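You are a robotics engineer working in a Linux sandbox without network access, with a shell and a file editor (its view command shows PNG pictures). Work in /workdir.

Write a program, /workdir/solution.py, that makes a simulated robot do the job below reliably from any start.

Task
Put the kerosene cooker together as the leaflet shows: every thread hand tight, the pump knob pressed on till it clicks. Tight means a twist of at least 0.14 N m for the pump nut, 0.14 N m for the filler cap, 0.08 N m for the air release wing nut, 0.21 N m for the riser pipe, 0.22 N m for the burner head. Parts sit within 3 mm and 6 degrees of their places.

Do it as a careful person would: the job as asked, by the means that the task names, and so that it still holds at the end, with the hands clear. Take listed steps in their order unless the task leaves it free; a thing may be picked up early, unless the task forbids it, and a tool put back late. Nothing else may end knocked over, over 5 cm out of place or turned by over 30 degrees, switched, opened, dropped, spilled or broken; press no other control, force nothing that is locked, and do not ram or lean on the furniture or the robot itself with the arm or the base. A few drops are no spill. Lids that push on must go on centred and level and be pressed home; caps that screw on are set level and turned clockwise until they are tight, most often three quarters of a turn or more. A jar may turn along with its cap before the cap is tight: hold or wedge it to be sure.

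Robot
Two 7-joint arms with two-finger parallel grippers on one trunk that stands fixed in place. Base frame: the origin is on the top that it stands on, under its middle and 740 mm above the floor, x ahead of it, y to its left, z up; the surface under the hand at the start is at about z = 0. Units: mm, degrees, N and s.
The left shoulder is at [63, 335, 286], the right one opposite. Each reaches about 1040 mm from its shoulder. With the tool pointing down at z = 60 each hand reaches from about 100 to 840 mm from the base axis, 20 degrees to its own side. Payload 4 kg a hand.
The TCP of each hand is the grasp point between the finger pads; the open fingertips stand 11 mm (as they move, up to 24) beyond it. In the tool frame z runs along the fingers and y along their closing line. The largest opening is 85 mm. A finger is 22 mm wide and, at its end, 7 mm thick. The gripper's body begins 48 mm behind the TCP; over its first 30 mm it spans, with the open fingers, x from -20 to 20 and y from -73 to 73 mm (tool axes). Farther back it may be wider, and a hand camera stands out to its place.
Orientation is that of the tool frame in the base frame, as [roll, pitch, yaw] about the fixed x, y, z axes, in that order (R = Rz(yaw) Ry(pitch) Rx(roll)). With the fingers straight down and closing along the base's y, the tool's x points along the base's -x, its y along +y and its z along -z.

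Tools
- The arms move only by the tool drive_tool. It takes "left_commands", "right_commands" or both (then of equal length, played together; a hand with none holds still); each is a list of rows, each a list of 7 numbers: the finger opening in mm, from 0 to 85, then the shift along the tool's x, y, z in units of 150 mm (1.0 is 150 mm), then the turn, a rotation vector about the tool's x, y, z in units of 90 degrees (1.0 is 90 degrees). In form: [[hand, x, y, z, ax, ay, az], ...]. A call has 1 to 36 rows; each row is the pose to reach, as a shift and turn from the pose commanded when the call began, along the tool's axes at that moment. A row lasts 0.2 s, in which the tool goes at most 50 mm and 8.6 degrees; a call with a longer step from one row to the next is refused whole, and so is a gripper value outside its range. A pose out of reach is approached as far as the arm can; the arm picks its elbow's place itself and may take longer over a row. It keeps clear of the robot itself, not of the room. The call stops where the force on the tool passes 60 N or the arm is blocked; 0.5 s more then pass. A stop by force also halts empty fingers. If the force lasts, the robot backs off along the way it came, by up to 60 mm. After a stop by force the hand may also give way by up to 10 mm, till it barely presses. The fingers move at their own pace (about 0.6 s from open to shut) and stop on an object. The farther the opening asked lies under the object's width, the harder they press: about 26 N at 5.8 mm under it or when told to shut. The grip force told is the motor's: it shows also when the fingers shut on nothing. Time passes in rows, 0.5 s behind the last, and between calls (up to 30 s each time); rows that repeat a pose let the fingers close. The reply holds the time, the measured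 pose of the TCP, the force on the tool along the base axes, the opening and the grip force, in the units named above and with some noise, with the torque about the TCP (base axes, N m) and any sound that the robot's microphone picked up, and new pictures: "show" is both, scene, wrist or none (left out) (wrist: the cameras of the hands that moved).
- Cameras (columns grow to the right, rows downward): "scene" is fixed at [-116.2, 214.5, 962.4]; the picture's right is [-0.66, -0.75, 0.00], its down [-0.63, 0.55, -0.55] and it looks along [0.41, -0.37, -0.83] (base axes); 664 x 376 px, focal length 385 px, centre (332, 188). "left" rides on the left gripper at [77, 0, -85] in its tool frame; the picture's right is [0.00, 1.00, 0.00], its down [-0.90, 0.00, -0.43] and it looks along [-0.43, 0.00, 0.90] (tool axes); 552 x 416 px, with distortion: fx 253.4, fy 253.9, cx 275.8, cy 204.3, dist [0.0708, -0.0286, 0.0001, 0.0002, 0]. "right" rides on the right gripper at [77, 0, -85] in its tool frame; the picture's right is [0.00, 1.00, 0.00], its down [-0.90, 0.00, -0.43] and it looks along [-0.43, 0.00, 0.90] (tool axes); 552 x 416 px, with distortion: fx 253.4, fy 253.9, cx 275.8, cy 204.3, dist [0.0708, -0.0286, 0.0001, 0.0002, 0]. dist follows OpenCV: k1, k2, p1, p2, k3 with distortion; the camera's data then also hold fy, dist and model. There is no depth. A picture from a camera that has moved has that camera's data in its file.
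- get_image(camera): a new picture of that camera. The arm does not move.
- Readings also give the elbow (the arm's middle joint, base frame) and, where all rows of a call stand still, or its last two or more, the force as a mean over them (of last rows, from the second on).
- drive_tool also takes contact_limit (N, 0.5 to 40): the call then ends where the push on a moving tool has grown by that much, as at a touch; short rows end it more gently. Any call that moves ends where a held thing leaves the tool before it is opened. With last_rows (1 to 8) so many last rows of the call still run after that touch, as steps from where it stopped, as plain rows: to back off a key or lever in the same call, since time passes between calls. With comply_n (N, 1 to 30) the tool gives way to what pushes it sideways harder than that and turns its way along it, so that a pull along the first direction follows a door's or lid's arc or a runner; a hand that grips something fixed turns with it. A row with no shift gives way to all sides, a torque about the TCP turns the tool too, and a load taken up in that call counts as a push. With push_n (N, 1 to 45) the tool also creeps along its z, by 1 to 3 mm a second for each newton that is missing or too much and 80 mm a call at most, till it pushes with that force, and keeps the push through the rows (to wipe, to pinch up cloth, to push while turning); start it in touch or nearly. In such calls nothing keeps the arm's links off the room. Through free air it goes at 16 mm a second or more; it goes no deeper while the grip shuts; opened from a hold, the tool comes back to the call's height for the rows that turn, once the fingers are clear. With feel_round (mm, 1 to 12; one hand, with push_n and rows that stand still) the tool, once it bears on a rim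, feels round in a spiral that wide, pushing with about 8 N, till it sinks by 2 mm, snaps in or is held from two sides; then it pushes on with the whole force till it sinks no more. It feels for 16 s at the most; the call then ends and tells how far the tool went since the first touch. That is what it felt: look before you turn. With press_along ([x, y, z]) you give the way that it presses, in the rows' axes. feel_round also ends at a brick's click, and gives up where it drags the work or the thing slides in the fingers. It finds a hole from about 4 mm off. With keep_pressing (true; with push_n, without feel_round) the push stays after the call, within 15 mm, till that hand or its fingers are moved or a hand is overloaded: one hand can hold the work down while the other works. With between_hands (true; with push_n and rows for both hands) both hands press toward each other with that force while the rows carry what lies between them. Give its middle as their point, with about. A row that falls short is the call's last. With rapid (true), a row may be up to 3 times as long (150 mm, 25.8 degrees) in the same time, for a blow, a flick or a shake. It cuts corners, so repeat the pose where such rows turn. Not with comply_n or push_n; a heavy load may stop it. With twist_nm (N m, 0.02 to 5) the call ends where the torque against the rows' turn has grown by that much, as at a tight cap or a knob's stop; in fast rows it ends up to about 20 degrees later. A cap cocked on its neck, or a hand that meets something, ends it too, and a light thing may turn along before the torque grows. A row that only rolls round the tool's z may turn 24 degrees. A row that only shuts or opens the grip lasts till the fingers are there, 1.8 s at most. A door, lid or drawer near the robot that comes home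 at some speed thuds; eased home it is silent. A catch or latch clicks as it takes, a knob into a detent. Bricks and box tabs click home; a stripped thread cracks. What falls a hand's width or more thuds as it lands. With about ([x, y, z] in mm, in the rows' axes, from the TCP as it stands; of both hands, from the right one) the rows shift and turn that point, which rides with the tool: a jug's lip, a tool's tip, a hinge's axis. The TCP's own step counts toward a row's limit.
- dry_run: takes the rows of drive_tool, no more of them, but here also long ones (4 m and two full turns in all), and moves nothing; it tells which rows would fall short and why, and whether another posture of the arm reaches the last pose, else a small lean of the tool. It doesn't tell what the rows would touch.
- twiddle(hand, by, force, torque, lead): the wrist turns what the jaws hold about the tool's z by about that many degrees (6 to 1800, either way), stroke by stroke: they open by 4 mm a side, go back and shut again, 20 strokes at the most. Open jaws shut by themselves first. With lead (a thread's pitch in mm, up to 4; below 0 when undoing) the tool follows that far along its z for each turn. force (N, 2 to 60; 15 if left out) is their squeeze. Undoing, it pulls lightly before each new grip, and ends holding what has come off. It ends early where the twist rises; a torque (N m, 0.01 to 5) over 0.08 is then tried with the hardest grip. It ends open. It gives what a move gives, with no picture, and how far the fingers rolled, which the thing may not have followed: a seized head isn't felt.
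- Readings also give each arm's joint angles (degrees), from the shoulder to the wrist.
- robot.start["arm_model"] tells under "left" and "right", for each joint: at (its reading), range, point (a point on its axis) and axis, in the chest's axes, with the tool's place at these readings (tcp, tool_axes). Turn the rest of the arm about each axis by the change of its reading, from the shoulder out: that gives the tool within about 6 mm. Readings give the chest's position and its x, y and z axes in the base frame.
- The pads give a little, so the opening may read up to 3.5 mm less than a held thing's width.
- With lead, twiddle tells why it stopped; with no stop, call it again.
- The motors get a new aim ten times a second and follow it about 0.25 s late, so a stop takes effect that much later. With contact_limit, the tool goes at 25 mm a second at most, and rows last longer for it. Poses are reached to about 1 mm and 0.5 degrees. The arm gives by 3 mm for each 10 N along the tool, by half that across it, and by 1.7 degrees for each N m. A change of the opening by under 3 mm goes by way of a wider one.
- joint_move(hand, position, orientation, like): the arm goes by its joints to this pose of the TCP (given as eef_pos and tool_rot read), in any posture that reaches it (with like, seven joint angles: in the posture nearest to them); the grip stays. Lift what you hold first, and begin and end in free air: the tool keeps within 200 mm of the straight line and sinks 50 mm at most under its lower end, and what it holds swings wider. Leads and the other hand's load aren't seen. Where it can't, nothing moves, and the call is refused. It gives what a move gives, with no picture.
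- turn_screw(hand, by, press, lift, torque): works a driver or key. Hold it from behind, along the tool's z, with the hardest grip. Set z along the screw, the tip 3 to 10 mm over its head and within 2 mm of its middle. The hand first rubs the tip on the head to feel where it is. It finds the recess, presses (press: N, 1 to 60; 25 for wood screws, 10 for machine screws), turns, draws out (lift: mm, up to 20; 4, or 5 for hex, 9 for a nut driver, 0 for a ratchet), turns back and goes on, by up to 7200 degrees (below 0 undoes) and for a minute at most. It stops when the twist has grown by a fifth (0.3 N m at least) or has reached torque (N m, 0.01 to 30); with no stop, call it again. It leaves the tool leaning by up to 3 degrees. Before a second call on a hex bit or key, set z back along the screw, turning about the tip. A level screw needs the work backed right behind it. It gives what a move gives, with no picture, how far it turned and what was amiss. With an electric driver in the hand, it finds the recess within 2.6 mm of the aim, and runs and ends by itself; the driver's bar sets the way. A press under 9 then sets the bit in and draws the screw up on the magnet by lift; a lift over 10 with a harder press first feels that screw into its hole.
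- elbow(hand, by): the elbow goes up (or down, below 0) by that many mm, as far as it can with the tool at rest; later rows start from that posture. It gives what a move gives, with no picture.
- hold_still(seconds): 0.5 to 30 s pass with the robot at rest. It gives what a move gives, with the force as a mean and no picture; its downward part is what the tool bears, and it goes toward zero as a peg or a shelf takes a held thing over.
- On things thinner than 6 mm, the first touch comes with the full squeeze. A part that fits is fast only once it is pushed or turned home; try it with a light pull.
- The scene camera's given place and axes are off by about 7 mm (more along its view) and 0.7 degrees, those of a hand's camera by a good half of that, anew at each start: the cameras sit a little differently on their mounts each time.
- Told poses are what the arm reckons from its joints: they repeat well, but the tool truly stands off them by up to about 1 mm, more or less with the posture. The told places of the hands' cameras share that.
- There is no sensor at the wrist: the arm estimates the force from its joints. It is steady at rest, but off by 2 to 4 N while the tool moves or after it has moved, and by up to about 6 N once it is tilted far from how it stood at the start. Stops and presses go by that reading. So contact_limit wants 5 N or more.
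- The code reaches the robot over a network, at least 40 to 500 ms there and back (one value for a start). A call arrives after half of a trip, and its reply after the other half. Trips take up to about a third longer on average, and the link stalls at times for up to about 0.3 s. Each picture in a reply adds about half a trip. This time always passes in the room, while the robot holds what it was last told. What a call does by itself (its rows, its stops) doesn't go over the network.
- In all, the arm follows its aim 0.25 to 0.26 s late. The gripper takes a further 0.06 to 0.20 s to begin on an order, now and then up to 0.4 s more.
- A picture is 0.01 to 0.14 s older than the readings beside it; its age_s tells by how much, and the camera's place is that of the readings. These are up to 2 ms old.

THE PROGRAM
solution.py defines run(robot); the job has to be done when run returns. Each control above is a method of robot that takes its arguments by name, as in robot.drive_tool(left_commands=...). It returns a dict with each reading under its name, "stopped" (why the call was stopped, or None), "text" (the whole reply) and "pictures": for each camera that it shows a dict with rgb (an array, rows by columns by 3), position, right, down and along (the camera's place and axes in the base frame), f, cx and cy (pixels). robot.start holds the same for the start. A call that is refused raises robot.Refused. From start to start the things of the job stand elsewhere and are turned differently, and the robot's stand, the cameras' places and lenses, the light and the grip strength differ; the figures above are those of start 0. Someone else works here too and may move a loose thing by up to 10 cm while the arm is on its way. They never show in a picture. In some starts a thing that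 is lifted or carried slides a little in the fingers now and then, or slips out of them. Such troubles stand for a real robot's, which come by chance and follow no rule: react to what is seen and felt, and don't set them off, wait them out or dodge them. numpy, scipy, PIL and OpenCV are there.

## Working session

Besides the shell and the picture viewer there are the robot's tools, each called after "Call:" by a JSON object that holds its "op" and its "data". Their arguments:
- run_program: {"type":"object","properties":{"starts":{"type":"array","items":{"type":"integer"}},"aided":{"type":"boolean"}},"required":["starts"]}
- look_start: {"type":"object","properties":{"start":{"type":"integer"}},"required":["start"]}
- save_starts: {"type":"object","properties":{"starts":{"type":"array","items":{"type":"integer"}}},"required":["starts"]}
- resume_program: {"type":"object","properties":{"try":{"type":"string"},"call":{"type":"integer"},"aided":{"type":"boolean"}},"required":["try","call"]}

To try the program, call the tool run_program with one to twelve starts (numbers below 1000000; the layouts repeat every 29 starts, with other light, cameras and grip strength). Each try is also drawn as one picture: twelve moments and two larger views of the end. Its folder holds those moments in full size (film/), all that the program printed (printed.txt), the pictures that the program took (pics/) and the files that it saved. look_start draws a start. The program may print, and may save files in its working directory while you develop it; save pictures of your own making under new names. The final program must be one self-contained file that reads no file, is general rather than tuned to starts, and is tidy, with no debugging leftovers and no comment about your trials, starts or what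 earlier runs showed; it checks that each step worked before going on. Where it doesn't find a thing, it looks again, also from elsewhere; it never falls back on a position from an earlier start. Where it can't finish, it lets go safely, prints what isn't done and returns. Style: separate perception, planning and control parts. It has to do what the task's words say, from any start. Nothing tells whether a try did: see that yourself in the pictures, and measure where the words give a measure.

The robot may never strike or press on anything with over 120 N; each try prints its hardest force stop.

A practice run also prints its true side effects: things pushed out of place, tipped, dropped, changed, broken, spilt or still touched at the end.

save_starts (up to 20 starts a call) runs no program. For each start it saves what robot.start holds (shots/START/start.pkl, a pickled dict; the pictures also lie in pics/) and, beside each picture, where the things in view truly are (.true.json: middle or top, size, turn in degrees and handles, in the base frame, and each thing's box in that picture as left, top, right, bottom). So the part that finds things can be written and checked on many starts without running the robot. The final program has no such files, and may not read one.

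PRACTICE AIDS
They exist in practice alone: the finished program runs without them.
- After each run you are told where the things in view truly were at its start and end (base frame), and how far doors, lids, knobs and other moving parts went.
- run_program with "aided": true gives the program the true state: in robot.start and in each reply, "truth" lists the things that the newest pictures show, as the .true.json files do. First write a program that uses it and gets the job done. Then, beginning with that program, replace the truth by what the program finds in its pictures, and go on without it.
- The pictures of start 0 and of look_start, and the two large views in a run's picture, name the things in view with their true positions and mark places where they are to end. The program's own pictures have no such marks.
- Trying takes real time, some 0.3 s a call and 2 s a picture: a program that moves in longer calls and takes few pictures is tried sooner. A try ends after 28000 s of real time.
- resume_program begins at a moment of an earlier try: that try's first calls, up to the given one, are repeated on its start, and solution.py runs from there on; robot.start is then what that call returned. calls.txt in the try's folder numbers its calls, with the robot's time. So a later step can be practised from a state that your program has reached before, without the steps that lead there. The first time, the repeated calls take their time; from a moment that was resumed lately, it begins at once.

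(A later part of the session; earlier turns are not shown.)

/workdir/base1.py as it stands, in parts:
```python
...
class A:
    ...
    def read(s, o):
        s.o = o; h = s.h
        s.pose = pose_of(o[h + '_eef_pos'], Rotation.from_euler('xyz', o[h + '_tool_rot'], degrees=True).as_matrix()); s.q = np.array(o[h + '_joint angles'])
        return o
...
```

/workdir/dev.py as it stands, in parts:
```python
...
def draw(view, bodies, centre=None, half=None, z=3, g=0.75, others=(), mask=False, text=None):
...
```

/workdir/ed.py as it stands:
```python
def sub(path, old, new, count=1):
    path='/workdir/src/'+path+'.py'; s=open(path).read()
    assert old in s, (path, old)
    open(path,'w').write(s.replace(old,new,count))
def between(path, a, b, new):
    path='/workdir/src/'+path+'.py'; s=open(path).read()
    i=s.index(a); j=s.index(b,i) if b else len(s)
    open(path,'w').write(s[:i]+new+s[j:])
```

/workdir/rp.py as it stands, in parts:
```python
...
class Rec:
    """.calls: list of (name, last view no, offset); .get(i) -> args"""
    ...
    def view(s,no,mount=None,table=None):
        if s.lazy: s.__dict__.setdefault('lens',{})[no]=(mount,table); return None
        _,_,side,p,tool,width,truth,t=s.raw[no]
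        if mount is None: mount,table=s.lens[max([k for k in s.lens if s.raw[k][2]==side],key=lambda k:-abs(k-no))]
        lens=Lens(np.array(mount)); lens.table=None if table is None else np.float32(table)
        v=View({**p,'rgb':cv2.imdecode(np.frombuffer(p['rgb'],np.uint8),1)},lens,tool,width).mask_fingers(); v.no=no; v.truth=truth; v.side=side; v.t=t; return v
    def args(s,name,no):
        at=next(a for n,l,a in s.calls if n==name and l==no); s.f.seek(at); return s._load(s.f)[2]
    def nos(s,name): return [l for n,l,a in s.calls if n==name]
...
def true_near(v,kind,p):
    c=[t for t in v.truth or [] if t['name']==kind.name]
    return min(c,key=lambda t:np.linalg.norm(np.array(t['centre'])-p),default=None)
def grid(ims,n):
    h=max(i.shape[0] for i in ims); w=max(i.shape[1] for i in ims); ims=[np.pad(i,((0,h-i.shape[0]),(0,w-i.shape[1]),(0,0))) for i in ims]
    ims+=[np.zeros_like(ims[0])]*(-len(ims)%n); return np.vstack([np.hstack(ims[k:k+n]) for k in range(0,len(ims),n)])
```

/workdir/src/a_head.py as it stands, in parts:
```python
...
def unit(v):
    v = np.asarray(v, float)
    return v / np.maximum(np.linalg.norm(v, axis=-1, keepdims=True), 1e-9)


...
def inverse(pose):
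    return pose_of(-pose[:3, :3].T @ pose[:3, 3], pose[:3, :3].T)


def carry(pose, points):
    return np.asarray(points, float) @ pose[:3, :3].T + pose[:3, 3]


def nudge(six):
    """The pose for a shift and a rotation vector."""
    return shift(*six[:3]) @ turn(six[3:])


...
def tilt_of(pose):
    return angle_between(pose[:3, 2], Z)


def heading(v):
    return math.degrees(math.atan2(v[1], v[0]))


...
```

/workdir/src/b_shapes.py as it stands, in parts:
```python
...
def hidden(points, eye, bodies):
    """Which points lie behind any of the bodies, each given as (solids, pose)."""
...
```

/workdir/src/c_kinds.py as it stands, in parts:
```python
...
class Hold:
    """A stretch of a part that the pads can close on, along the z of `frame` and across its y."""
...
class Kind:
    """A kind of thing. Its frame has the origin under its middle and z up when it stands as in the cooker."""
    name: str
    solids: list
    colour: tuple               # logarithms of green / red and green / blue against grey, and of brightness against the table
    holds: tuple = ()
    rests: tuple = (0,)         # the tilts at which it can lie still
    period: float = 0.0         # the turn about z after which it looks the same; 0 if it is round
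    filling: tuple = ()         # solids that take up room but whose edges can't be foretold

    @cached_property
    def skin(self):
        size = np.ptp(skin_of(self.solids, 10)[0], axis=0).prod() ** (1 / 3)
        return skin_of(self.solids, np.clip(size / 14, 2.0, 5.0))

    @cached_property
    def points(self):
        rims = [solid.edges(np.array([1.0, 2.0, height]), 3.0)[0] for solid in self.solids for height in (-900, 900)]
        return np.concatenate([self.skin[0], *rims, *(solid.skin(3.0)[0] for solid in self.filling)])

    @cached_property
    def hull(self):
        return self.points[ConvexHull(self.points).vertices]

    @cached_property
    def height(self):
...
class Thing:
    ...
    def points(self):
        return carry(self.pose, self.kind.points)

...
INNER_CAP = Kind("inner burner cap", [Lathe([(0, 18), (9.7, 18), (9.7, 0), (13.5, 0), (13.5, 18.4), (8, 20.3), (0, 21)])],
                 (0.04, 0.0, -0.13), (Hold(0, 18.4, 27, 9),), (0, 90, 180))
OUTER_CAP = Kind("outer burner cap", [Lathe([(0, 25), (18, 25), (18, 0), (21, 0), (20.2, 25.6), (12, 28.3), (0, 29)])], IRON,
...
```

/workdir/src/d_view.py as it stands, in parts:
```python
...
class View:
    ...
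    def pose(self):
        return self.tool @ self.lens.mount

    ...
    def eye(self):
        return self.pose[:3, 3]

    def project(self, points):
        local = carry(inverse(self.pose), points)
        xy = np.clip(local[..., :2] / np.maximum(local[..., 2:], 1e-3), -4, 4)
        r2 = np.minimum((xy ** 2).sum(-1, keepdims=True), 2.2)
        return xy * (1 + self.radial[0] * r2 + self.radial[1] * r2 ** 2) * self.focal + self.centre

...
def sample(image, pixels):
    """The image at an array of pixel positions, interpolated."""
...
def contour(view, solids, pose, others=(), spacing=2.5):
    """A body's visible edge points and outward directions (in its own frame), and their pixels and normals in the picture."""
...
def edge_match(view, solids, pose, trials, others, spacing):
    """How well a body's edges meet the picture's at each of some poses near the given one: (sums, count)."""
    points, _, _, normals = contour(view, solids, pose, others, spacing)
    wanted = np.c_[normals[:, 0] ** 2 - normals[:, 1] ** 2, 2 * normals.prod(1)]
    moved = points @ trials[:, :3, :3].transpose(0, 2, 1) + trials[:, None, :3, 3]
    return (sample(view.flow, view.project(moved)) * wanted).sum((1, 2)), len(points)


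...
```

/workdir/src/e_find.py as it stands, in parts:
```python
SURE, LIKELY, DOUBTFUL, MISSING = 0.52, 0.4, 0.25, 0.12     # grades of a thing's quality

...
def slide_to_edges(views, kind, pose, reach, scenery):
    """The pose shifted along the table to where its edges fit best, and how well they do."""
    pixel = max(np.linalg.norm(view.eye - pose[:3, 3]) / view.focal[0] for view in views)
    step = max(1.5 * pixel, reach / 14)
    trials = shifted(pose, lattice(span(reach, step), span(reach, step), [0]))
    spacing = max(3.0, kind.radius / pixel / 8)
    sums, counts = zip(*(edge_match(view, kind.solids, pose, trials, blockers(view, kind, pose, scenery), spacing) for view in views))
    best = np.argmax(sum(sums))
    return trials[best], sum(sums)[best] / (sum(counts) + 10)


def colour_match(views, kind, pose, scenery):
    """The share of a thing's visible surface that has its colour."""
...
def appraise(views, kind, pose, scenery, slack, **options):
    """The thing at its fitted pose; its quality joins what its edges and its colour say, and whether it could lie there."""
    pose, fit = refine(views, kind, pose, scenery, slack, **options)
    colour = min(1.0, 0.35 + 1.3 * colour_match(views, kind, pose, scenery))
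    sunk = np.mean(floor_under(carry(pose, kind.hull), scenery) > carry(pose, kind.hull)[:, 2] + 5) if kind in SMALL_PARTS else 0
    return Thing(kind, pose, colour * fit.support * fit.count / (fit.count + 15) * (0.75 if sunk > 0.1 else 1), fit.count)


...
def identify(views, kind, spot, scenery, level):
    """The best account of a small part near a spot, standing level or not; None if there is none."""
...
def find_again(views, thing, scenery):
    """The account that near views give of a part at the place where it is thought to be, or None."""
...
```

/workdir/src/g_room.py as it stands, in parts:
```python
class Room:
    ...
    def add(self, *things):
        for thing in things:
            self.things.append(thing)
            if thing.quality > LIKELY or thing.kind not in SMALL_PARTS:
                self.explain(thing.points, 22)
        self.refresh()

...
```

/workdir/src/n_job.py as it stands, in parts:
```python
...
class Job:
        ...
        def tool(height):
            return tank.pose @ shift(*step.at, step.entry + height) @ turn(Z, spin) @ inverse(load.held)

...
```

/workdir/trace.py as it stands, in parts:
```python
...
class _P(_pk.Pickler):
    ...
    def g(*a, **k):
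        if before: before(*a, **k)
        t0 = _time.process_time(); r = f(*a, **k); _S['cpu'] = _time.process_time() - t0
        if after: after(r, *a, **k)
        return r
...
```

View /workdir/tmp/a.png

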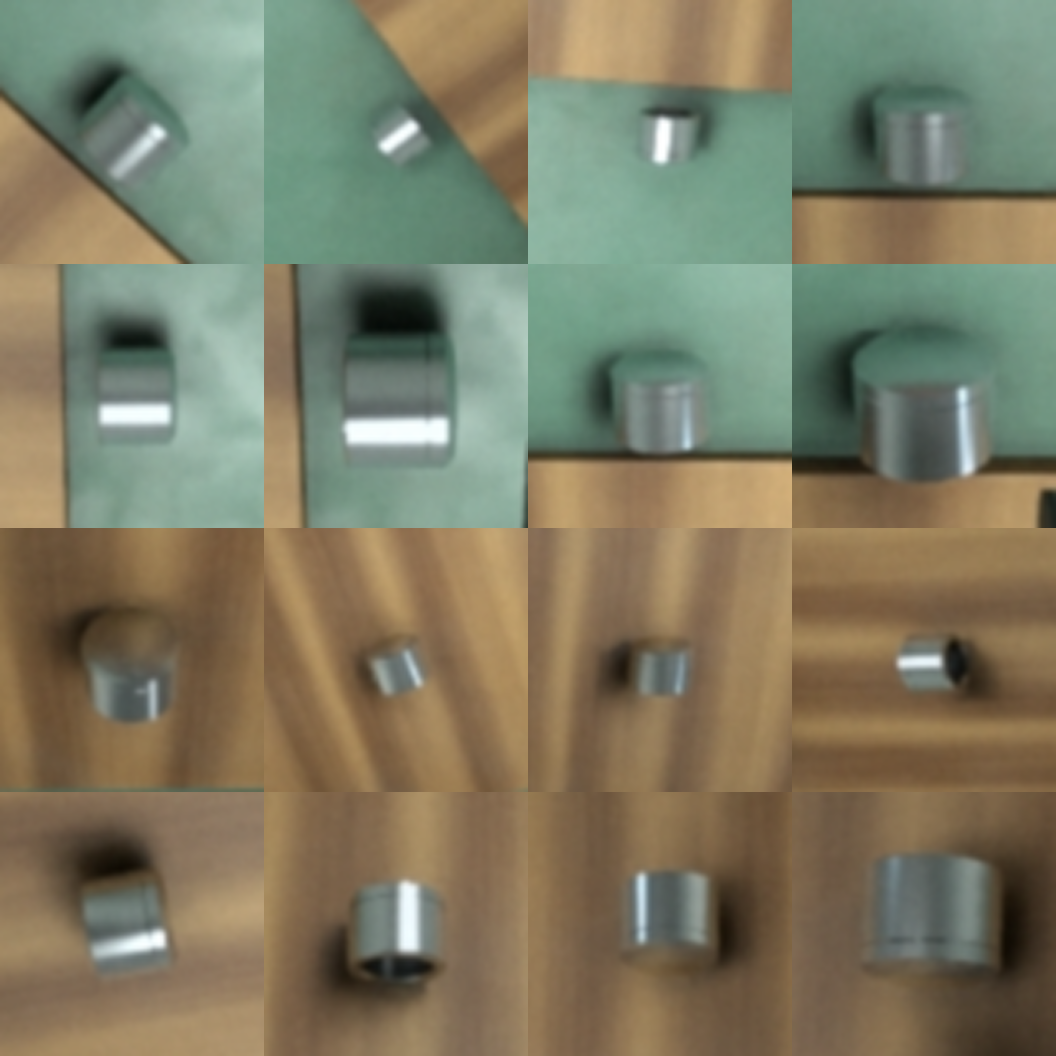

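```bash
cd /workdir; for k in 0 3 4 9 16 21 25; do echo "--- $k"; grep 'SETBACK\|STOPPED\|SHORT\|HEARD' runs/019_start$k/log.txt | grep -v 'view_from' | cut -c1-170 | awk '{k=$3$4$5$6$7$8$9; c[k]++; if(c[k]<=2) print}'; done
```

```text
--- 0
 887.0 #335 HEARD snap
1648.0 #702 STOPPED right stopped in row 2 (right hand): it sank and bears again, or is held from two sides; the commanded pose is now the measured one [333.6 -82.6 255.6
1650.5 #704 SETBACK it doesn't go on None insert<mount
1796.3 #780 SETBACK it doesn't go on None insert<mount
2193.4 #986 SETBACK it can't be lined up None align<insert<mount
2193.4 #986 SETBACK the right arm can't reach the place None travel<set_down<put_back
2193.4 #986 SETBACK the right arm can't reach the place None travel<set_down<put_back
--- 3
 867.8 #292 HEARD snap
 930.8 #323 SETBACK it slipped out of the fingers [320.3 119.   26.3] call<drive<glide<lift<take
 932.0 #324 STOPPED right stopped (left hand): the held thing left the tool; the commanded pose is now the measured one [ 320.2 -179.9  335.1] [-1.2, 2.2, -1.1]
 961.4 #338 SETBACK it slipped out of the fingers [321.1 118.9  25.9] call<drive<glide<lift<take
 962.9 #339 STOPPED left stopped in row 1 (left hand): the held thing left the tool; the commanded pose is now the measured one [320.5 119.2  87.6] [0.9, 0.2, -1.0]
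1141.3 #419 SETBACK the left arm has no free way None travel<align<insert<mount
1164.2 #433 SETBACK the left arm has no free way None travel<align<insert<mount
1293.5 #518 STOPPED left stopped (left hand): the held thing left the tool; the commanded pose is now the measured one [ 235.1 -397.2   90.5] [0.0, -0.6, 1.1]
1457.8 #586 SETBACK it isn't where it was seen [ 285.9 -579.    18.5] confirm<take
1555.2 #616 SETBACK it isn't where it was seen [ 370.  -390.    21.5] confirm<take
--- 4
 347.8 #112 STOPPED left stopped in row 5 (left hand): the held thing left the tool; the commanded pose is now the measured one [ 233.2 -105.7  138.8] [2.2, 0.9, 0.6]
 347.8 #112 SETBACK it slipped out of the fingers [ 233.4 -106.9   38.5] call<drive<glide<lift<take
 931.2 #348 HEARD snap
1269.7 #492 SETBACK the pictures of it don't agree None take
1336.8 #508 SETBACK the pictures of it don't agree None take
1446.7 #536 SETBACK it isn't where it was seen [ 369.7 -392.5   18.5] confirm<take
2016.8 #725 SETBACK it slipped out of the fingers [196.4 221.1 185.3] call<drive<glide<lift<take
2018.2 #726 STOPPED right stopped (right hand): the held thing left the tool; the commanded pose is now the measured one [196.5 220.3 278.8] [0.1, -1.7, -1.5]
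--- 9
 467.2 #163 STOPPED left stopped in row 2 (left hand): it sank and bears again, or is held from two sides; the commanded pose is now the measured one [ 352.  -119.5  130.
 936.0 #318 HEARD snap
1168.0 #405 HEARD pop, thud
1571.8 #555 HEARD thud
1571.8 #555 STOPPED right stopped (right hand): the held thing left the tool; the commanded pose is now the measured one [ 486.5 -126.4  280.8] [0.4, -0.1, -1.3]
1571.8 #555 SETBACK it slipped out of the fingers [318.3 -36.6 341.2] call<swing<follow<travel<align<insert<mount
1706.1 #605 SETBACK it isn't where it was seen [137.7  13.6 105.5] confirm<take
1882.5 #652 STOPPED left stopped (left hand): the held thing left the tool; the commanded pose is now the measured one [372.5 -79.7 320.4] [-2.1, 2.2, 0.3]
1882.5 #652 SETBACK it slipped out of the fingers [ 421.6 -142.9  265.4] call<swing<follow<travel<align<insert<mount
2142.8 #711 SETBACK it isn't where it was seen [ 289.7 -100.6   11. ] confirm<take
--- 16
 816.3 #252 HEARD snap
1140.8 #376 SETBACK the right arm has no free way None travel<take
1144.7 #377 SETBACK the right arm has no free way None travel<take
--- 21
 565.2 #191 SETBACK it isn't where it was seen [107.2 -33.2  15.5] confirm<take
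 744.7 #250 HEARD snap
--- 25
 219.9 #71 SETBACK it isn't where it was seen [ 169.3 -301.    46. ] confirm<take
 505.7 #133 SETBACK it isn't where it was seen [ 169.  -303.2   46. ] confirm<take
 721.5 #216 SETBACK it doesn't go on None insert<mount
1173.5 #403 HEARD snap
```

```bash
cd /workdir; awk '/== pump plunger/{f=1} /== air/{f=0} f' runs/019_start25/log.txt | cut -c1-200 | head -60;  awk '/== inner/{f=1} /== outer/{f=0} f' runs/019_start25/log.txt | cut -c1-200 | head -40
```

```text
 213.7 #68 == pump plunger cpu 76 mem 300 19:23:08
 213.7 #68   plan ('R', np.float64(3.8), 'lean 35', None) 1.5s
 219.1 #70   went right [ 239.2 -333.6  188.2] 1 tres 0.0 [-14.  20.  -1. 119.  -7.  75.  -9.]
 219.9 #71   find_again v28 p plunger q0.34 n46 [ 167.  -302.1   46. ] t2.7 moved [-2.3 -1.2 -0. ] [([169.0, -303.0, 46.0], 0)] 0.1s
 219.9 #71 SETBACK it isn't where it was seen [ 169.3 -301.    46. ] confirm<take
 219.9 #71 SEARCH pump plunger [ 169.3 -301.    46. ]
 226.0 #72   went right [ 350.  -329.9  315. ] 1 tres 0.0 [ -6.  -2.  -6. 107.  -0.  75.  80.]
 229.8 #75   went right [ 341.4 -400.1  315. ] 1 tres 0.0 [-13.  -2.   2. 107.  -0.  75.  80.]
 230.7 #76   large od holder q0.46 n362 [ 165.3 -251.2   20. ] t0.0 0.4s
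 230.7 #76   rods ['p plunger q0.43 n74 [ 168.2 -303.7   46. ] t0.5', 'ooker leg q0.39 n96 [ 164.3 -252.2  105.5] t0.6', 'ooker leg q0.00 n0 [ 158.4 -147.4  105.5] t0.0']
 230.7 #76   lying p plunger q0.25 n55 [ 267.8 -434.7    5.7] t93.1 0.9s
 241.5 #77   went right [ 341.4 -259.7  315. ] 1 tres 0.0 [ -2.  -2. -15. 107.  -0.  75. -79.]
 251.4 #79   went right [ 316.1 -193.8  315. ] 1 tres 0.0 [  8.  -2. -19. 106.  -0.  75.  81.]
 252.2 #80   large od holder q0.47 n425 [ 161.8 -198.2   20. ] t0.0 0.5s
 252.2 #80   rods ['p plunger q0.39 n147 [ 168.9 -303.    46. ] t1.5', 'ooker leg q0.40 n287 [ 163.9 -251.8  105.5] t0.3', 'ooker leg q0.41 n100 [ 161.  -200.4  105.5] t1.1', 'ooker leg q0.40 n104 [ 1
 252.2 #80   lying p plunger q0.20 n131 [ 323.6 -127.4    5.6] t93.2 1.0s
 258.1 #81   went right [159.2 -57.4 315. ] 1 tres 0.0 [ 53.  -1. -16. 106.  -0.  75.  81.]
 268.9 #84   went right [ 159.2 -602.4  315. ] 2 tres 0.0 [-56.  -2.  14. 107.   0.  75. -80.]
 279.7 #87   went right [ 90.3 -41.5 315. ] 2 tres 0.0 [ 65.  -1. -18. 106.  -0.  75.  81.]
 290.4 #90   went right [  90.3 -618.3  315. ] 2 tres 0.0 [-73.  -2.  11. 107.   0.  75. -80.]
 300.0 #93   went right [159.2 -57.4 315. ] 2 tres 0.0 [ 65.  -2.  -5. 107.   0.  75.   0.]
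 300.8 #94   large od holder q0.53 n1121 [ 162.  -198.3   20. ] t0.0 0.9s
 300.8 #94   rods ['p plunger q0.37 n139 [ 169.  -303.2   46. ] t1.2', 'ooker leg q0.39 n377 [ 164.2 -251.7  105.5] t0.3', 'ooker leg q0.49 n193 [ 162.4 -199.8  105.5] t0.6', 'ooker leg q0.47 n392 [ 1
 300.8 #94   lying p plunger q0.23 n230 [ 324.9 -120.8    5.9] t93.2 1.9s
 314.0 #96   went right [ 373.1 -794.2  315. ] 2 tres 0.0 [-56.  36.  -1.  55.   0.  89. 150.]
 330.9 #98   went right [ 554.5 -592.8  315. ] 1 tres 0.0 [ -27.   36.    2.   55.   -1.   89. -149.]
 334.7 #100   went right [ 603.4 -194.4  315. ] 1 tres 0.0 [  14.   36.   -0.   55.    0.   89. -150.]
 351.7 #102   went right [ 220.7 -771.6  315. ] 1 tres 0.0 [-70.  22.  -0.  77.   0.  81. 150.]
 369.4 #105   went right [554.5 -67.  315. ] 2 tres 0.0 [  29.   36.    3.   55.   -1.   90. -149.]
 386.3 #107   went right [ 554.5 -592.8  315. ] 1 tres 0.0 [-29.  36.  -3.  55.   1.  89. 149.]
 391.2 #109   went right [   7.1 -706.2  315. ] 1 tres 0.0 [-94.  10.   5.  94.  -1.  76. 151.]
 397.0 #111   went left [465.7 438.8 335. ] 1 tres 0.0 [-17.  15.  -2.  84.   0.  81.  -0.]
 413.8 #113   went right [476.2  44.8 315. ] 2 tres 0.0 [  43.   35.    1.   55.   -1.   89. -150.]
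 431.6 #116   went right [ 476.2 -704.6  315. ] 2 tres 0.0 [-43.  36.  -2.  55.   1.  89. 150.]
 449.3 #119   went right [ 90.3 -41.5 315. ] 2 tres 0.0 [  65.   -1.  -18.  106.   -0.   75. -149.]
 466.2 #121   went right [ 603.4 -194.4  315. ] 1 tres 0.0 [ 14.  36.  -0.  55.   0.  90. 150.]
 472.7 #124   went right [ 251.5 -856.1  315. ] 2 tres 0.0 [-70.  36.  -0.  55.   0.  90. 150.]
 478.1 #126   went right [ 603.4 -465.4  315. ] 1 tres 0.0 [-14.  36.  -0.  55.   0.  90.  80.]
 484.9 #129   went right [  19.6 -617.1  315. ] 2 tres 0.0 [-94.  -2.   4. 107.   0.  75. 150.]
 485.7 #130   large od holder q0.53 n1121 [ 162.  -198.3   20. ] t0.0 1.7s
 485.7 #130   rods ['p plunger q0.37 n139 [ 169.  -303.2   46. ] t1.2', 'ooker leg q0.39 n377 [ 164.2 -251.7  105.5] t0.3', 'ooker leg q0.49 n193 [ 162.3 -199.8  105.5] t0.6', 'ooker leg q0.47 n392 [ 
 485.7 #130   lying p plunger q0.12 n250 [ 329.7 -222.2    5.7] t93.1 4.6s
 485.7 #130   plan ('R', np.float64(3.8), 'lean 35', None) 1.4s
 504.9 #132   went right [ 238.9 -332.8  188.8] 1 tres 0.0 [-13.  20.  -1. 120.  -6.  75.  -5.]
 505.7 #133   find_again v52 p plunger q0.36 n46 [ 166.6 -302.7   46. ] t3.3 moved [-2.4  0.4 -0. ] [([169.0, -303.0, 46.0], 0)] 0.1s
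 505.7 #133 SETBACK it isn't where it was seen [ 169.  -303.2   46. ] confirm<take
 505.7 #133 SEARCH pump plunger [ 169.  -303.2   46. ]
 511.0 #134   went right [  60.  -749.9  335. ] 1 tres 0.0 [-90.  15.   0.  84.  -0.  81.   0.]
 517.0 #136   went left [ 109.1 -137.3  315. ] 2 tres 0.0 [82. 22. -3. 77.  1. 81. 79.]
 526.9 #138   went left [ 251.5 -196.1  315. ] 1 tres 0.0 [ 71.  36.   2.  55.  -1.  89. -79.]
 527.7 #139   large od holder q0.49 n459 [ 162.  -198.5   20. ] t0.0 0.3s
 527.7 #139   rods ['p plunger q0.40 n74 [ 169.5 -302.6   46. ] t0.0', 'ooker leg q0.51 n199 [ 166.1 -251.5  105.5] t0.4', 'ooker leg q0.50 n204 [ 161.9 -199.   105.6] t0.2', 'ooker leg q0.56 n202 [ 1
 527.7 #139   lying p plunger q0.11 n124 [ 310.7 -199.1    5.6] t93.0 0.7s
 541.9 #140   went left [ 251.5 -196.1  315. ] 1 tres 0.0 [ 68.  36.  -5.  55.   3.  89. 148.]
 558.7 #142   went left [ 251.5 -196.1  315. ] 1 tres 0.0 [  71.   36.    2.   55.   -1.   89. -149.]
 559.6 #143   large od holder q0.59 n918 [ 161.8 -199.5   20. ] t0.0 0.4s
 559.6 #143   rods ['p plunger q0.43 n147 [ 169.9 -303.1   46. ] t0.1', 'ooker leg q0.54 n406 [ 165.6 -251.4  105.6] t0.2', 'ooker leg q0.53 n414 [ 162.  -199.5  105.6] t0.2', 'ooker leg q0.58 n415 [ 
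 559.6 #143   lying p plunger q0.25 n144 [ 198.4 -270.1    6.1] t92.5 1.3s
 559.6 #143   plan ('R', np.float64(3.8), 'lean 35', None) 1.5s
 573.3 #145   went left [272.1 118.  335. ] 1 tres 0.0 [ 44.  -1.  -0. 103.  -0.  78.   0.]
1435.7 #519 == inner burner cap cpu 160 mem 361 19:56:40
1435.7 #519   plan ('R', np.float64(11.5), 'lean 58', (array([ 600., -160.,    0.]), 0)) 3.2s
1444.0 #521   went left [349.8 407.7 335. ] 1 tres 0.0 [ -8.  -2.   7. 103.   0.  78.   0.]
1453.8 #524   went right [416.8 114.4 127.8] 3 tres 0.0 [67. 41. -1. 93. 47. 47. 73.]
1454.6 #525   find_again v113 urner cap q0.23 n95 [495.8 107.7  13.7] t93.2 moved [-5.9  2.7  0.6] [([430.0, -775.0, 19.0], 0)] 0.2s
1454.6 #525 SETBACK it isn't where it was seen [501.7 105.   13.1] confirm<take
1454.6 #525 SEARCH inner burner cap [501.7 105.   13.1]
1460.1 #526   went right [476.2  44.8 315. ] 1 tres 0.0 [ 41.  36.  -3.  55.   2.  90. 149.]
1464.0 #529   went left [319.8 480.1 335. ] 1 tres 0.0 [-15.  -2.  14. 103.   0.  79.  -0.]
1468.4 #530   went right [373.1 134.4 315. ] 1 tres 0.0 [56. 36. -1. 55.  1. 90. 80.]
1469.2 #531   small 1.2s 
      urner cap q0.39 n112 [400.5 -49.1  13.7] t80.7
1482.9 #532   went right [373.1 134.4 315. ] 1 tres 0.0 [  57.   36.    3.   55.   -2.   89. -149.]
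1488.3 #534   went right [476.2  44.8 315. ] 1 tres 0.0 [ 42.  36.   0.  55.  -0.  90. -80.]
1489.1 #535   small 2.5s 
      urner cap q0.38 n180 [499.1  60.3  13.6] t87.8
1500.7 #536   went right [476.2  44.8 315. ] 1 tres 0.0 [41. 36. -1. 55.  1. 89. 80.]
1514.0 #538   went right [476.2  44.8 315. ] 1 tres 0.0 [  43.   36.    2.   55.   -1.   89. -149.]
1519.4 #540   went right [554.5 -67.  315. ] 1 tres 0.0 [ 28.  36.   0.  55.  -0.  89. -80.]
1520.2 #541   small 5.9s 
      urner cap q0.39 n186 [500.9 104.3  13.3] t90.2
1539.6 #543   went right [ 190. -687.  315.] 2 tres 0.0 [-68.  10.   3.  94.  -1.  76. 151.]
1545.0 #545   went right [ 222.2 -570.3  315. ] 1 tres 0.0 [-56.  -2.   0. 107.  -0.  75.  80.]
1555.0 #547   went right [ 554.5 -592.8  315. ] 1 tres 0.0 [-28.  36.   1.  55.  -0.  90. -80.]
1560.3 #549   went right [ 554.5 -592.8  315. ] 1 tres 0.0 [ -28.   36.    1.   55.   -0.   89. -150.]
1573.7 #551   went right [ 190. -687.  315.] 1 tres 0.0 [-72.  10.  -2.  94.   0.  76.  80.]
1587.2 #553   went right [ 476.2 -704.6  315. ] 1 tres 0.0 [ -42.   36.   -0.   55.    0.   90. -150.]
1600.5 #555   went right [  90.3 -618.3  315. ] 1 tres 0.0 [-82.  -2.   2. 107.   0.  75.  80.]
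1606.9 #558   went right [ 620.  -329.9  315. ] 2 tres 0.0 [-1. 36. -2. 55.  1. 90. 80.]
1617.6 #561   went right [ 90.3 -41.5 315. ] 2 tres 0.0 [ 71.  -2. -13. 106.  -0.  75. -79.]
1628.4 #564   went right [ 90.3 -41.5 315. ] 2 tres 0.0 [ 70.  -2. -13. 107.  -0.  75.  81.]
1636.8 #567   went right [ 373.1 -794.2  315. ] 2 tres 0.0 [-56.  36.  -0.  55.   0.  90. 150.]
1641.2 #569   went right [ 620.  -329.9  315. ] 1 tres 0.0 [ -1.  36.  -2.  55.   1.  89. 150.]
1648.0 #572   went right [  19.6 -617.1  315. ] 2 tres 0.0 [-87.  -2.  11. 107.   0.  75.  80.]
1652.3 #574   went right [ 476.2 -704.6  315. ] 1 tres 0.0 [-43.  36.  -1.  55.   1.  90.  80.]
1653.1 #575   small 7.1s 
      urner cap q0.43 n147 [ 431.5 -776.2   18.5] t0.0
1665.3 #576   went right [ 431.5 -776.2  148.5] 1 tres 0.0 [-51.  44.  -1.  70.   0.  66.   0.]
1666.2 #577   find_again v135 urner cap q0.44 n66 [ 430.2 -774.8   18.5] t0.0 moved [-1.4  1.4  0. ] [([430.0, -775.0, 19.0], 0)] 0.3s
1666.2 #577   plan ('R', np.float64(2.6), 'lean 0', None) 0.5s
```

```bash
cd /workdir; cp -r src old/src_019; cat > r1.py <<'E'
# near views: every recorded find_again, against the truth
exec(open('rp.py').read())
only=sys.argv[1].split(',') if len(sys.argv)>1 else None
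rows={}
for run in sorted(glob.glob('runs/01[89]_start*')):
    R=Rec(run[5:]); seen=set()
    for no in R.nos('find_again'):
        views,thing,sc=R.args('find_again',no)
        if only and not any(o in thing.kind.name for o in only): continue
        t=true_near(views[-1],thing.kind,thing.middle)
        key=(thing.kind.name,tuple((views[-1].tool[:3,3]/6).round()),round(tilt_of(thing.pose)/10))
        if key in seen: continue
        seen.add(key)
        r=find_again(views,thing,sc)
        if t is None or r is None: print(run[5:],no,'none'); continue
        d0=np.linalg.norm(thing.middle-t['centre']); d=np.linalg.norm(r.middle-t['centre']); dt=abs(tilt_of(r.pose)-t['tilt'])
        rows.setdefault(thing.kind.name,[]).append((d0<25,r.quality,d,dt))
        if only or (d0<25)!=(r.quality>0.4) or d0<25 and (d>2.5 or dt>8): print(run[5:],no,len(views),thing.kind.name[:9],'REAL' if d0<25 else 'mirage','prior q%.2f d%.0f t%.0f'%(thing.quality,d0,tilt_of(thing.pose)),'-> q%.2f n%d d%.1f t%.0f/%d'%(r.quality,r.edges,d,tilt_of(r.pose),t['tilt']),flush=True)
for k,v in rows.items():
    v=np.array(v); g=v[v[:,0]>0]; print(k,len(g),'q',np.percentile(g[:,1],[0,10,50]),'d',np.percentile(g[:,2],[50,90,100]),'mirage q',np.sort(v[v[:,0]==0,1]))
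E
time python r1.py
```

```text
018_start0 45 1 priming d REAL prior q0.49 d1 t27 -> q0.51 n234 d2.7 t17/21
018_start0 46 1 priming d REAL prior q0.51 d3 t15 -> q0.56 n231 d2.5 t26/21
018_start0 48 1 priming d REAL prior q0.50 d11 t0 -> q0.57 n237 d3.0 t24/21
018_start9 39 none
018_start9 40 none
018_start9 41 none
018_start9 42 none
018_start9 44 none
018_start9 45 none
018_start9 49 1 inner bur REAL prior q0.41 d1 t0 -> q0.39 n108 d0.7 t180/0
019_start0 81 1 priming d REAL prior q0.49 d1 t24 -> q0.52 n228 d2.8 t18/21
019_start0 82 2 priming d REAL prior q0.52 d3 t18 -> q0.50 n544 d0.9 t8/21
019_start0 88 2 priming d REAL prior q1.00 d1 t0 -> q0.39 n552 d0.9 t0/0
019_start0 92 none
019_start0 93 none
019_start1 34 1 air relea REAL prior q0.46 d1 t0 -> q0.14 n79 d8.6 t0/0
019_start1 70 1 air relea REAL prior q0.44 d1 t0 -> q0.40 n71 d0.3 t0/0
019_start21 33 1 air relea REAL prior q0.59 d1 t0 -> q0.33 n80 d0.6 t0/0
019_start21 67 none
019_start21 68 none
019_start25 28 1 pump plun REAL prior q0.40 d2 t1 -> q0.34 n46 d2.2 t3/0
019_start25 108 none
019_start25 109 none
019_start25 162 1 cooker le REAL prior q0.52 d1 t0 -> q0.46 n106 d3.7 t3/0
019_start3 109 1 inner bur REAL prior q0.41 d11 t0 -> q0.36 n63 d14.1 t17/90
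019_start3 112 1 inner bur REAL prior q0.56 d1 t88 -> q0.49 n111 d10.8 t89/90
019_start3 113 2 inner bur REAL prior q0.49 d11 t89 -> q0.40 n181 d10.8 t89/90
019_start3 114 3 inner bur REAL prior q0.40 d11 t89 -> q0.46 n272 d6.2 t93/90
019_start3 115 3 inner bur REAL prior q0.46 d6 t93 -> q0.49 n273 d6.1 t93/90
019_start3 116 4 inner bur REAL prior q0.49 d6 t93 -> q0.41 n373 d7.3 t93/90
019_start3 118 1 inner bur REAL prior q1.00 d0 t90 -> q0.29 n67 d1.2 t90/90
019_start3 123 1 inner bur REAL prior q0.45 d4 t92 -> q0.53 n114 d7.8 t88/90
019_start3 126 3 inner bur REAL prior q0.45 d2 t85 -> q0.48 n264 d2.5 t88/90
019_start4 86 none
019_start4 87 none
019_start4 91 1 inner bur REAL prior q0.47 d2 t0 -> q0.54 n110 d1.0 t180/0
019_start4 93 1 inner bur REAL prior q0.54 d1 t0 -> q0.53 n110 d1.1 t180/0
019_start4 110 1 inner bur REAL prior q0.50 d1 t0 -> q0.54 n115 d1.1 t180/0
019_start7 62 none
019_start7 63 none
019_start7 91 1 inner bur mirage prior q0.43 d456 t84 -> q0.55 n111 d471.9 t90/90
019_start7 114 1 inner bur mirage prior q0.46 d850 t90 -> q0.46 n68 d857.0 t89/90
019_start7 127 1 inner bur mirage prior q0.42 d851 t87 -> q0.43 n104 d847.9 t87/90
019_start7 133 1 inner bur mirage prior q0.43 d858 t0 -> q0.44 n107 d848.3 t86/90
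019_start7 134 1 inner bur mirage prior q0.44 d848 t86 -> q0.43 n105 d857.4 t87/90
019_start7 158 1 inner bur mirage prior q0.40 d849 t92 -> q0.46 n68 d856.8 t90/90
019_start7 187 1 inner bur REAL prior q1.00 d0 t90 -> q0.27 n67 d3.1 t89/90
019_start9 74 none
019_start9 75 none
019_start9 76 none
019_start9 78 none
019_start9 79 none
019_start9 80 none
fibre washer 24 q [0.52 0.57 0.62] d [0.73 0.94 1.28] mirage q []
riser pipe 39 q [0.45 0.57 0.67] d [0.74 1.22 2.3 ] mirage q []
priming dish 36 q [0.39 0.49 0.58] d [0.94 2.5  3.01] mirage q []
burner head 6 q [0.65 0.66 0.68] d [0.8  1.27 1.49] mirage q []
inner burner cap 36 q [0.27 0.4  0.5 ] d [ 1.06  7.52 14.12] mirage q [0.23 0.23 0.26 0.27 0.29 0.31 0.33 0.34 0.38 0.43 0.43 0.44 0.46 0.46 0.55]
outer burner cap 16 q [0.6  0.66 0.7 ] d [1.2  1.56 1.81] mirage q []
pump plunger 21 q [0.34 0.42 0.51] d [0.73 1.56 2.15] mirage q []
pump nut 24 q [0.41 0.45 0.63] d [0.72 1.48 1.78] mirage q [0.28]
pump knob 22 q [0.51 0.55 0.65] d [0.75 1.25 1.62] mirage q []
filler cap 26 q [0.56 0.58 0.68] d [0.64 1.07 1.47] mirage q []
cooker leg 77 q [0.4  0.47 0.57] d [1.1  1.74 3.66] mirage q [0.08 0.18 0.23]
pan support 16 q [0.56 0.58 0.62] d [0.98 1.54 1.58] mirage q [0.15]
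air release wing nut 23 q [0.14 0.4  0.57] d [0.63 1.01 8.58] mirage q [0.16 0.16 0.2  0.2  0.22 0.27]
real	2m31.674s
user	2m30.230s
sys	0m1.624s
```

```bash
cd /workdir; cat > ed1.py <<'E'
from ed import *
sub('c_kinds',"""    filling: tuple = ()         # solids that take up room but whose edges can't be foretold
""","""    filling: tuple = ()         # solids that take up room but whose edges can't be foretold
    polished: bool = False      # it shows its own colour only where it doesn't mirror the table
""")
sub('c_kinds',"(Hold(0, 18.4, 27, 9),), (0, 90, 180))","(Hold(0, 18.4, 27, 9),), (0, 90, 180), polished=True)")
sub('d_view','''    @cached_property
    def flow(self):''','''    @cached_property
    def grey(self):
        """How near each pixel is to the tint of bright steel, from 0 to 1."""
        off = np.linalg.norm(self.colour[..., :2] - np.float32(INNER_CAP.colour[:2]), axis=-1)
        return np.maximum(np.exp(-0.5 * (off / 0.1) ** 2), self.rgb.min(2) > 235)

    @cached_property
    def flow(self):''')
sub('d_view','''    moved = points @ trials[:, :3, :3].transpose(0, 2, 1) + trials[:, None, :3, 3]
    return (sample(view.flow, view.project(moved)) * wanted).sum((1, 2)), len(points)
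''','''    return (sample(view.flow, view.project(spread(trials, points))) * wanted).sum((1, 2)), len(points)


def sheen_match(view, kind, pose, trials):
    """By how much a polished part is greyer where it mirrors the room than around its outline, at each of some poses near the given one."""
    (points, normals), eye, body = [values[::5] for values in kind.skin], carry(inverse(pose), view.eye), [(kind.solids, np.eye(4))]
    sight = unit(eye - points)
    facing = (sight * normals).sum(1, keepdims=True)
    grey = (facing[:, 0] > 0.2) & ((2 * facing * normals - sight) @ pose[2, :3] > 0.15) & ~hidden(points + 0.3 * normals, eye, body)
    rim, outward = contour(view, kind.solids, pose, spacing=4)[:2]
    halo = rim + (2 + 2 * np.linalg.norm(eye) / view.focal[0]) * outward
    halo = halo[~hidden(halo + 40 * unit(halo - eye), eye, body)]
    inside, outside = (sample(view.grey, view.project(spread(trials, cloud))).sum(1) / (len(cloud) + 1) for cloud in (points[grey], halo))
    return inside - outside
''')
sub('a_head','''def nudge(six):''','''def spread(poses, points):
    """The points as each of the poses carries them."""
    return points @ poses[:, :3, :3].transpose(0, 2, 1) + poses[:, None, :3, 3]


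def nudge(six):''')
sub('e_find','''    best = np.argmax(sum(sums))
    return trials[best], sum(sums)[best] / (sum(counts) + 10)
''','''    match = sum(sums) / (sum(counts) + 10)
    if kind.polished:
        match += SHEEN * np.mean([sheen_match(view, kind, pose, trials) for view in views], axis=0)
    return trials[np.argmax(match)], match.max()
''')
sub('e_find','''    colour = min(1.0, 0.35 + 1.3 * colour_match(views, kind, pose, scenery))
''','''    if kind.polished:
        colour = 0.3 + 1.3 * np.mean([sheen_match(view, kind, pose, pose[None])[0] for view in views])
    else:
        colour = min(1.0, 0.35 + 1.3 * colour_match(views, kind, pose, scenery))
''')
sub('e_find','SURE, LIKELY','SHEEN = 0.5\nSURE, LIKELY')
E
python ed1.py; cat > r2.py <<'E'
exec(open('rp.py').read())
import io
rows=[]
for run in sorted(glob.glob('runs/01[89]_start*')):
    R=Rec(run[5:]); seen=set()
    for no in R.nos('find_again'):
        views,thing,sc=R.args('find_again',no)
        if thing.kind is not INNER_CAP: continue
        t=true_near(views[-1],thing.kind,thing.middle)
        key=(tuple((views[-1].tool[:3,3]/6).round()),round(heading(views[-1].tool[:3,0])/20))
        if key in seen or t is None: continue
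        seen.add(key); views=views[-1:]
        d0=np.linalg.norm(thing.middle-t['centre'])
        s=''
        for level in (True,False):
            r=identify(views,INNER_CAP,thing.middle,sc,level)
            s+=' | none' if r is None else ' | q%.2f sh%.2f n%d d%.1f t%.0f'%(r.quality,sheen_match(views[0],INNER_CAP,r.pose,r.pose[None])[0],r.edges,np.linalg.norm(r.middle-t['centre']),tilt_of(r.pose))
        print(run[5:],no,'REAL t%d'%t['tilt'] if d0<25 else 'mirage',s,flush=True)
E
time python r2.py
```

```text
018_start0 66 REAL t0  | q0.45 sh0.43 n67 d0.6 t0 | q0.28 sh0.42 n99 d4.2 t91
018_start0 67 REAL t0  | q0.57 sh0.59 n94 d0.6 t0 | q0.35 sh0.54 n101 d4.8 t85
018_start9 49 REAL t0  | q0.42 sh0.42 n65 d1.0 t0 | q0.31 sh0.49 n105 d4.3 t86
018_start9 52 REAL t0  | q0.39 sh0.41 n65 d0.9 t0 | q0.30 sh0.47 n95 d4.0 t91
018_start9 53 REAL t0  | q0.48 sh0.51 n89 d1.0 t0 | q0.32 sh0.47 n96 d3.3 t88
019_start0 97 REAL t0  | q0.46 sh0.44 n66 d0.6 t0 | q0.29 sh0.39 n76 d3.4 t90
019_start0 98 REAL t0  | q0.58 sh0.59 n94 d0.6 t0 | q0.36 sh0.53 n101 d5.0 t86
019_start21 72 REAL t0  | q0.51 sh0.65 n62 d1.0 t0 | q0.33 sh0.59 n65 d3.8 t91
019_start21 73 REAL t0  | q0.61 sh0.68 n85 d0.9 t0 | q0.37 sh0.67 n89 d2.8 t88
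019_start25 113 mirage  | q0.15 sh0.32 n95 d872.9 t180 | q0.28 sh0.62 n68 d869.5 t90
019_start25 135 REAL t0  | q0.57 sh0.76 n66 d0.6 t0 | q0.49 sh0.82 n71 d4.9 t86
019_start25 136 REAL t0  | q0.54 sh0.77 n62 d0.6 t0 | q0.49 sh0.75 n95 d3.7 t90
019_start25 137 REAL t0  | q0.62 sh0.77 n87 d0.6 t0 | q0.44 sh0.83 n94 d6.2 t88
019_start3 109 REAL t90  | q0.22 sh0.34 n62 d3.7 t0 | q0.40 sh0.57 n63 d4.6 t17
019_start3 112 REAL t90  | q0.31 sh0.52 n64 d4.3 t0 | q0.30 sh0.57 n97 d4.5 t91
019_start3 113 REAL t90  | q0.12 sh0.07 n115 d18.9 t180 | q0.31 sh0.40 n82 d10.2 t89
019_start3 114 REAL t90  | q0.11 sh0.06 n92 d17.3 t0 | q0.17 sh0.26 n150 d9.8 t92
019_start3 115 REAL t90  | q0.31 sh0.52 n65 d3.5 t0 | q0.44 sh0.59 n69 d1.1 t88
019_start3 116 REAL t90  | q0.29 sh0.54 n91 d3.9 t0 | q0.52 sh0.65 n97 d1.9 t90
019_start3 118 REAL t90  | q0.31 sh0.59 n63 d9.9 t0 | q0.52 sh0.70 n68 d1.2 t90
019_start3 123 REAL t90  | q0.38 sh0.53 n114 d6.5 t180 | q0.60 sh0.58 n114 d7.8 t88
019_start3 124 REAL t90  | q0.44 sh0.58 n67 d4.6 t0 | q0.63 sh0.72 n97 d1.1 t87
019_start3 125 REAL t90  | q0.36 sh0.54 n65 d4.4 t0 | q0.55 sh0.69 n83 d2.2 t91
019_start3 126 REAL t90  | q0.28 sh0.53 n160 d4.6 t180 | q0.62 sh0.84 n99 d1.3 t89
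019_start3 128 REAL t0  | q0.66 sh0.74 n66 d1.7 t0 | q0.50 sh0.69 n110 d5.9 t88
019_start3 129 REAL t0  | q0.76 sh0.75 n93 d1.3 t0 | q0.50 sh0.76 n106 d7.3 t92
019_start4 91 REAL t0  | q0.80 sh0.68 n66 d1.7 t0 | q0.49 sh0.73 n97 d4.4 t90
019_start4 92 REAL t0  | q0.58 sh0.62 n64 d0.7 t0 | q0.44 sh0.75 n67 d6.9 t90
019_start4 93 REAL t0  | q0.76 sh0.66 n65 d1.7 t0 | q0.44 sh0.69 n97 d4.2 t90
019_start4 110 REAL t0  | q0.81 sh0.70 n68 d1.7 t0 | q0.46 sh0.73 n102 d4.3 t89
019_start4 129 REAL t0  | q0.82 sh0.72 n93 d1.4 t0 | q0.44 sh0.68 n97 d3.5 t87
019_start7 67 mirage  | q0.25 sh0.45 n62 d889.8 t0 | q0.23 sh0.26 n63 d902.4 t92
019_start7 72 mirage  | q0.15 sh0.22 n108 d863.7 t180 | q0.33 sh0.49 n68 d890.7 t87
019_start7 91 mirage  | q0.09 sh0.06 n65 d466.1 t0 | q0.14 sh-0.03 n111 d471.9 t90
019_start7 92 mirage  | q0.19 sh0.34 n103 d451.9 t180 | q0.20 sh0.25 n104 d456.6 t93
019_start7 114 mirage  | q0.29 sh0.37 n107 d858.7 t180 | q0.35 sh0.36 n68 d857.0 t89
019_start7 115 mirage  | q0.24 sh0.34 n93 d863.7 t180 | q0.25 sh0.35 n64 d869.5 t89
019_start7 118 mirage  | q0.16 sh0.14 n61 d1006.3 t0 | q0.18 sh0.11 n102 d1013.6 t91
019_start7 127 mirage  | q0.27 sh0.32 n109 d858.4 t180 | q0.34 sh0.32 n69 d856.9 t89
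019_start7 128 mirage  | q0.27 sh0.59 n64 d839.5 t0 | q0.31 sh0.61 n67 d855.0 t88
019_start7 133 mirage  | q0.26 sh0.35 n110 d858.6 t180 | q0.33 sh0.33 n71 d856.7 t90
019_start7 134 mirage  | q0.31 sh0.31 n60 d842.3 t0 | q0.32 sh0.34 n105 d859.9 t87
019_start7 135 mirage  | q0.29 sh0.56 n66 d838.5 t0 | q0.29 sh0.66 n67 d837.8 t87
019_start7 158 mirage  | q0.25 sh0.33 n106 d858.0 t180 | q0.34 sh0.34 n69 d856.7 t90
019_start7 159 mirage  | q0.20 sh0.25 n102 d858.7 t180 | q0.22 sh0.22 n67 d863.7 t92
019_start7 183 REAL t90  | q0.21 sh0.35 n112 d3.1 t180 | q0.40 sh0.25 n112 d1.2 t85
019_start7 184 REAL t90  | q0.28 sh0.61 n64 d3.8 t0 | q0.67 sh0.72 n68 d0.8 t90
019_start7 185 REAL t90  | q0.36 sh0.59 n88 d6.6 t0 | q0.88 sh0.80 n91 d0.8 t91
019_start7 187 REAL t90  | q0.19 sh0.37 n106 d4.1 t180 | q0.25 sh0.51 n66 d2.2 t84
019_start9 84 REAL t0  | q0.42 sh0.43 n65 d1.0 t0 | q0.31 sh0.46 n106 d3.9 t84
019_start9 85 REAL t0  | q0.48 sh0.53 n89 d1.0 t0 | q0.28 sh0.48 n95 d3.5 t89
real	0m36.623s
user	0m35.325s
sys	0m1.132s
```

```bash
cd /workdir; cat > r3.py <<'E'
exec(open('rp.py').read())
def show(v,pose,true,c):
    im=draw(v,[(INNER_CAP.solids,pose)],c,32,4,text='%d'%v.no)
    w=copy.copy(v); w.rgb=np.repeat(v.grey[...,None],3,2)*255.; im2=draw(w,[(INNER_CAP.solids,true)],c,32,4,g=1)
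    return np.vstack([im,im2])
ims=[]
R=Rec('019_start3')
views,thing,sc=R.args('find_again',116); true=identify([R.view(k) for k in (112,113,114,116)],INNER_CAP,np.array([277.,-581,13]),sc,False); print(true.quality,true.middle,true.pose[:3,2])
true2=identify([R.view(k) for k in (118,123,124,126)],INNER_CAP,np.array([370.,-390,13]),sc,False); print(true2.quality,true2.middle,true2.pose[:3,2])
for no in (109,112,113,114,123):
    views,thing,sc=R.args('find_again',no); T=true if no<120 else true2
    r=identify(views[-1:],INNER_CAP,thing.middle,sc,False); ims.append(show(views[-1],r.pose,T.pose,T.middle))
    a=appraise(views[-1:],INNER_CAP,T.pose,sc,[1,1,1,2,2,2]); print(no,'at truth q%.2f'%a.quality,a.middle-T.middle,sheen_match(views[-1],INNER_CAP,T.pose,T.pose[None]))
R=Rec('019_start7')
for no in (187,183):
    views,thing,sc=R.args('find_again',no); r=identify(views[-1:],INNER_CAP,thing.middle,sc,False); ims.append(show(views[-1],r.pose,thing.pose,thing.middle))
R=Rec('019_start9')
for no in (84,):
    views,thing,sc=R.args('find_again',no); r=identify(views[-1:],INNER_CAP,thing.middle,sc,True); ims.append(show(views[-1],r.pose,r.pose,thing.middle))
cv2.imwrite('tmp/a.png',grid(ims,4))
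E
python r3.py
```

```text
0.3712663 [ 277.67 -582.56   14.35] [ 0.05 -1.    0.01]
0.60150325 [ 370.8  -389.67   20.87] [ 0.03 -1.   -0.01]
109 at truth q0.29 [ 0.36 -0.33 -0.08] [0.29]
112 at truth q0.34 [ 0.08 -0.18 -0.03] [0.56]
113 at truth q0.16 [ 0.35 -0.1  -0.09] [0.02]
114 at truth q0.22 [-0.17  0.1  -0.11] [0.09]
123 at truth q0.62 [-0.02  0.01  0.12] [0.77]
```

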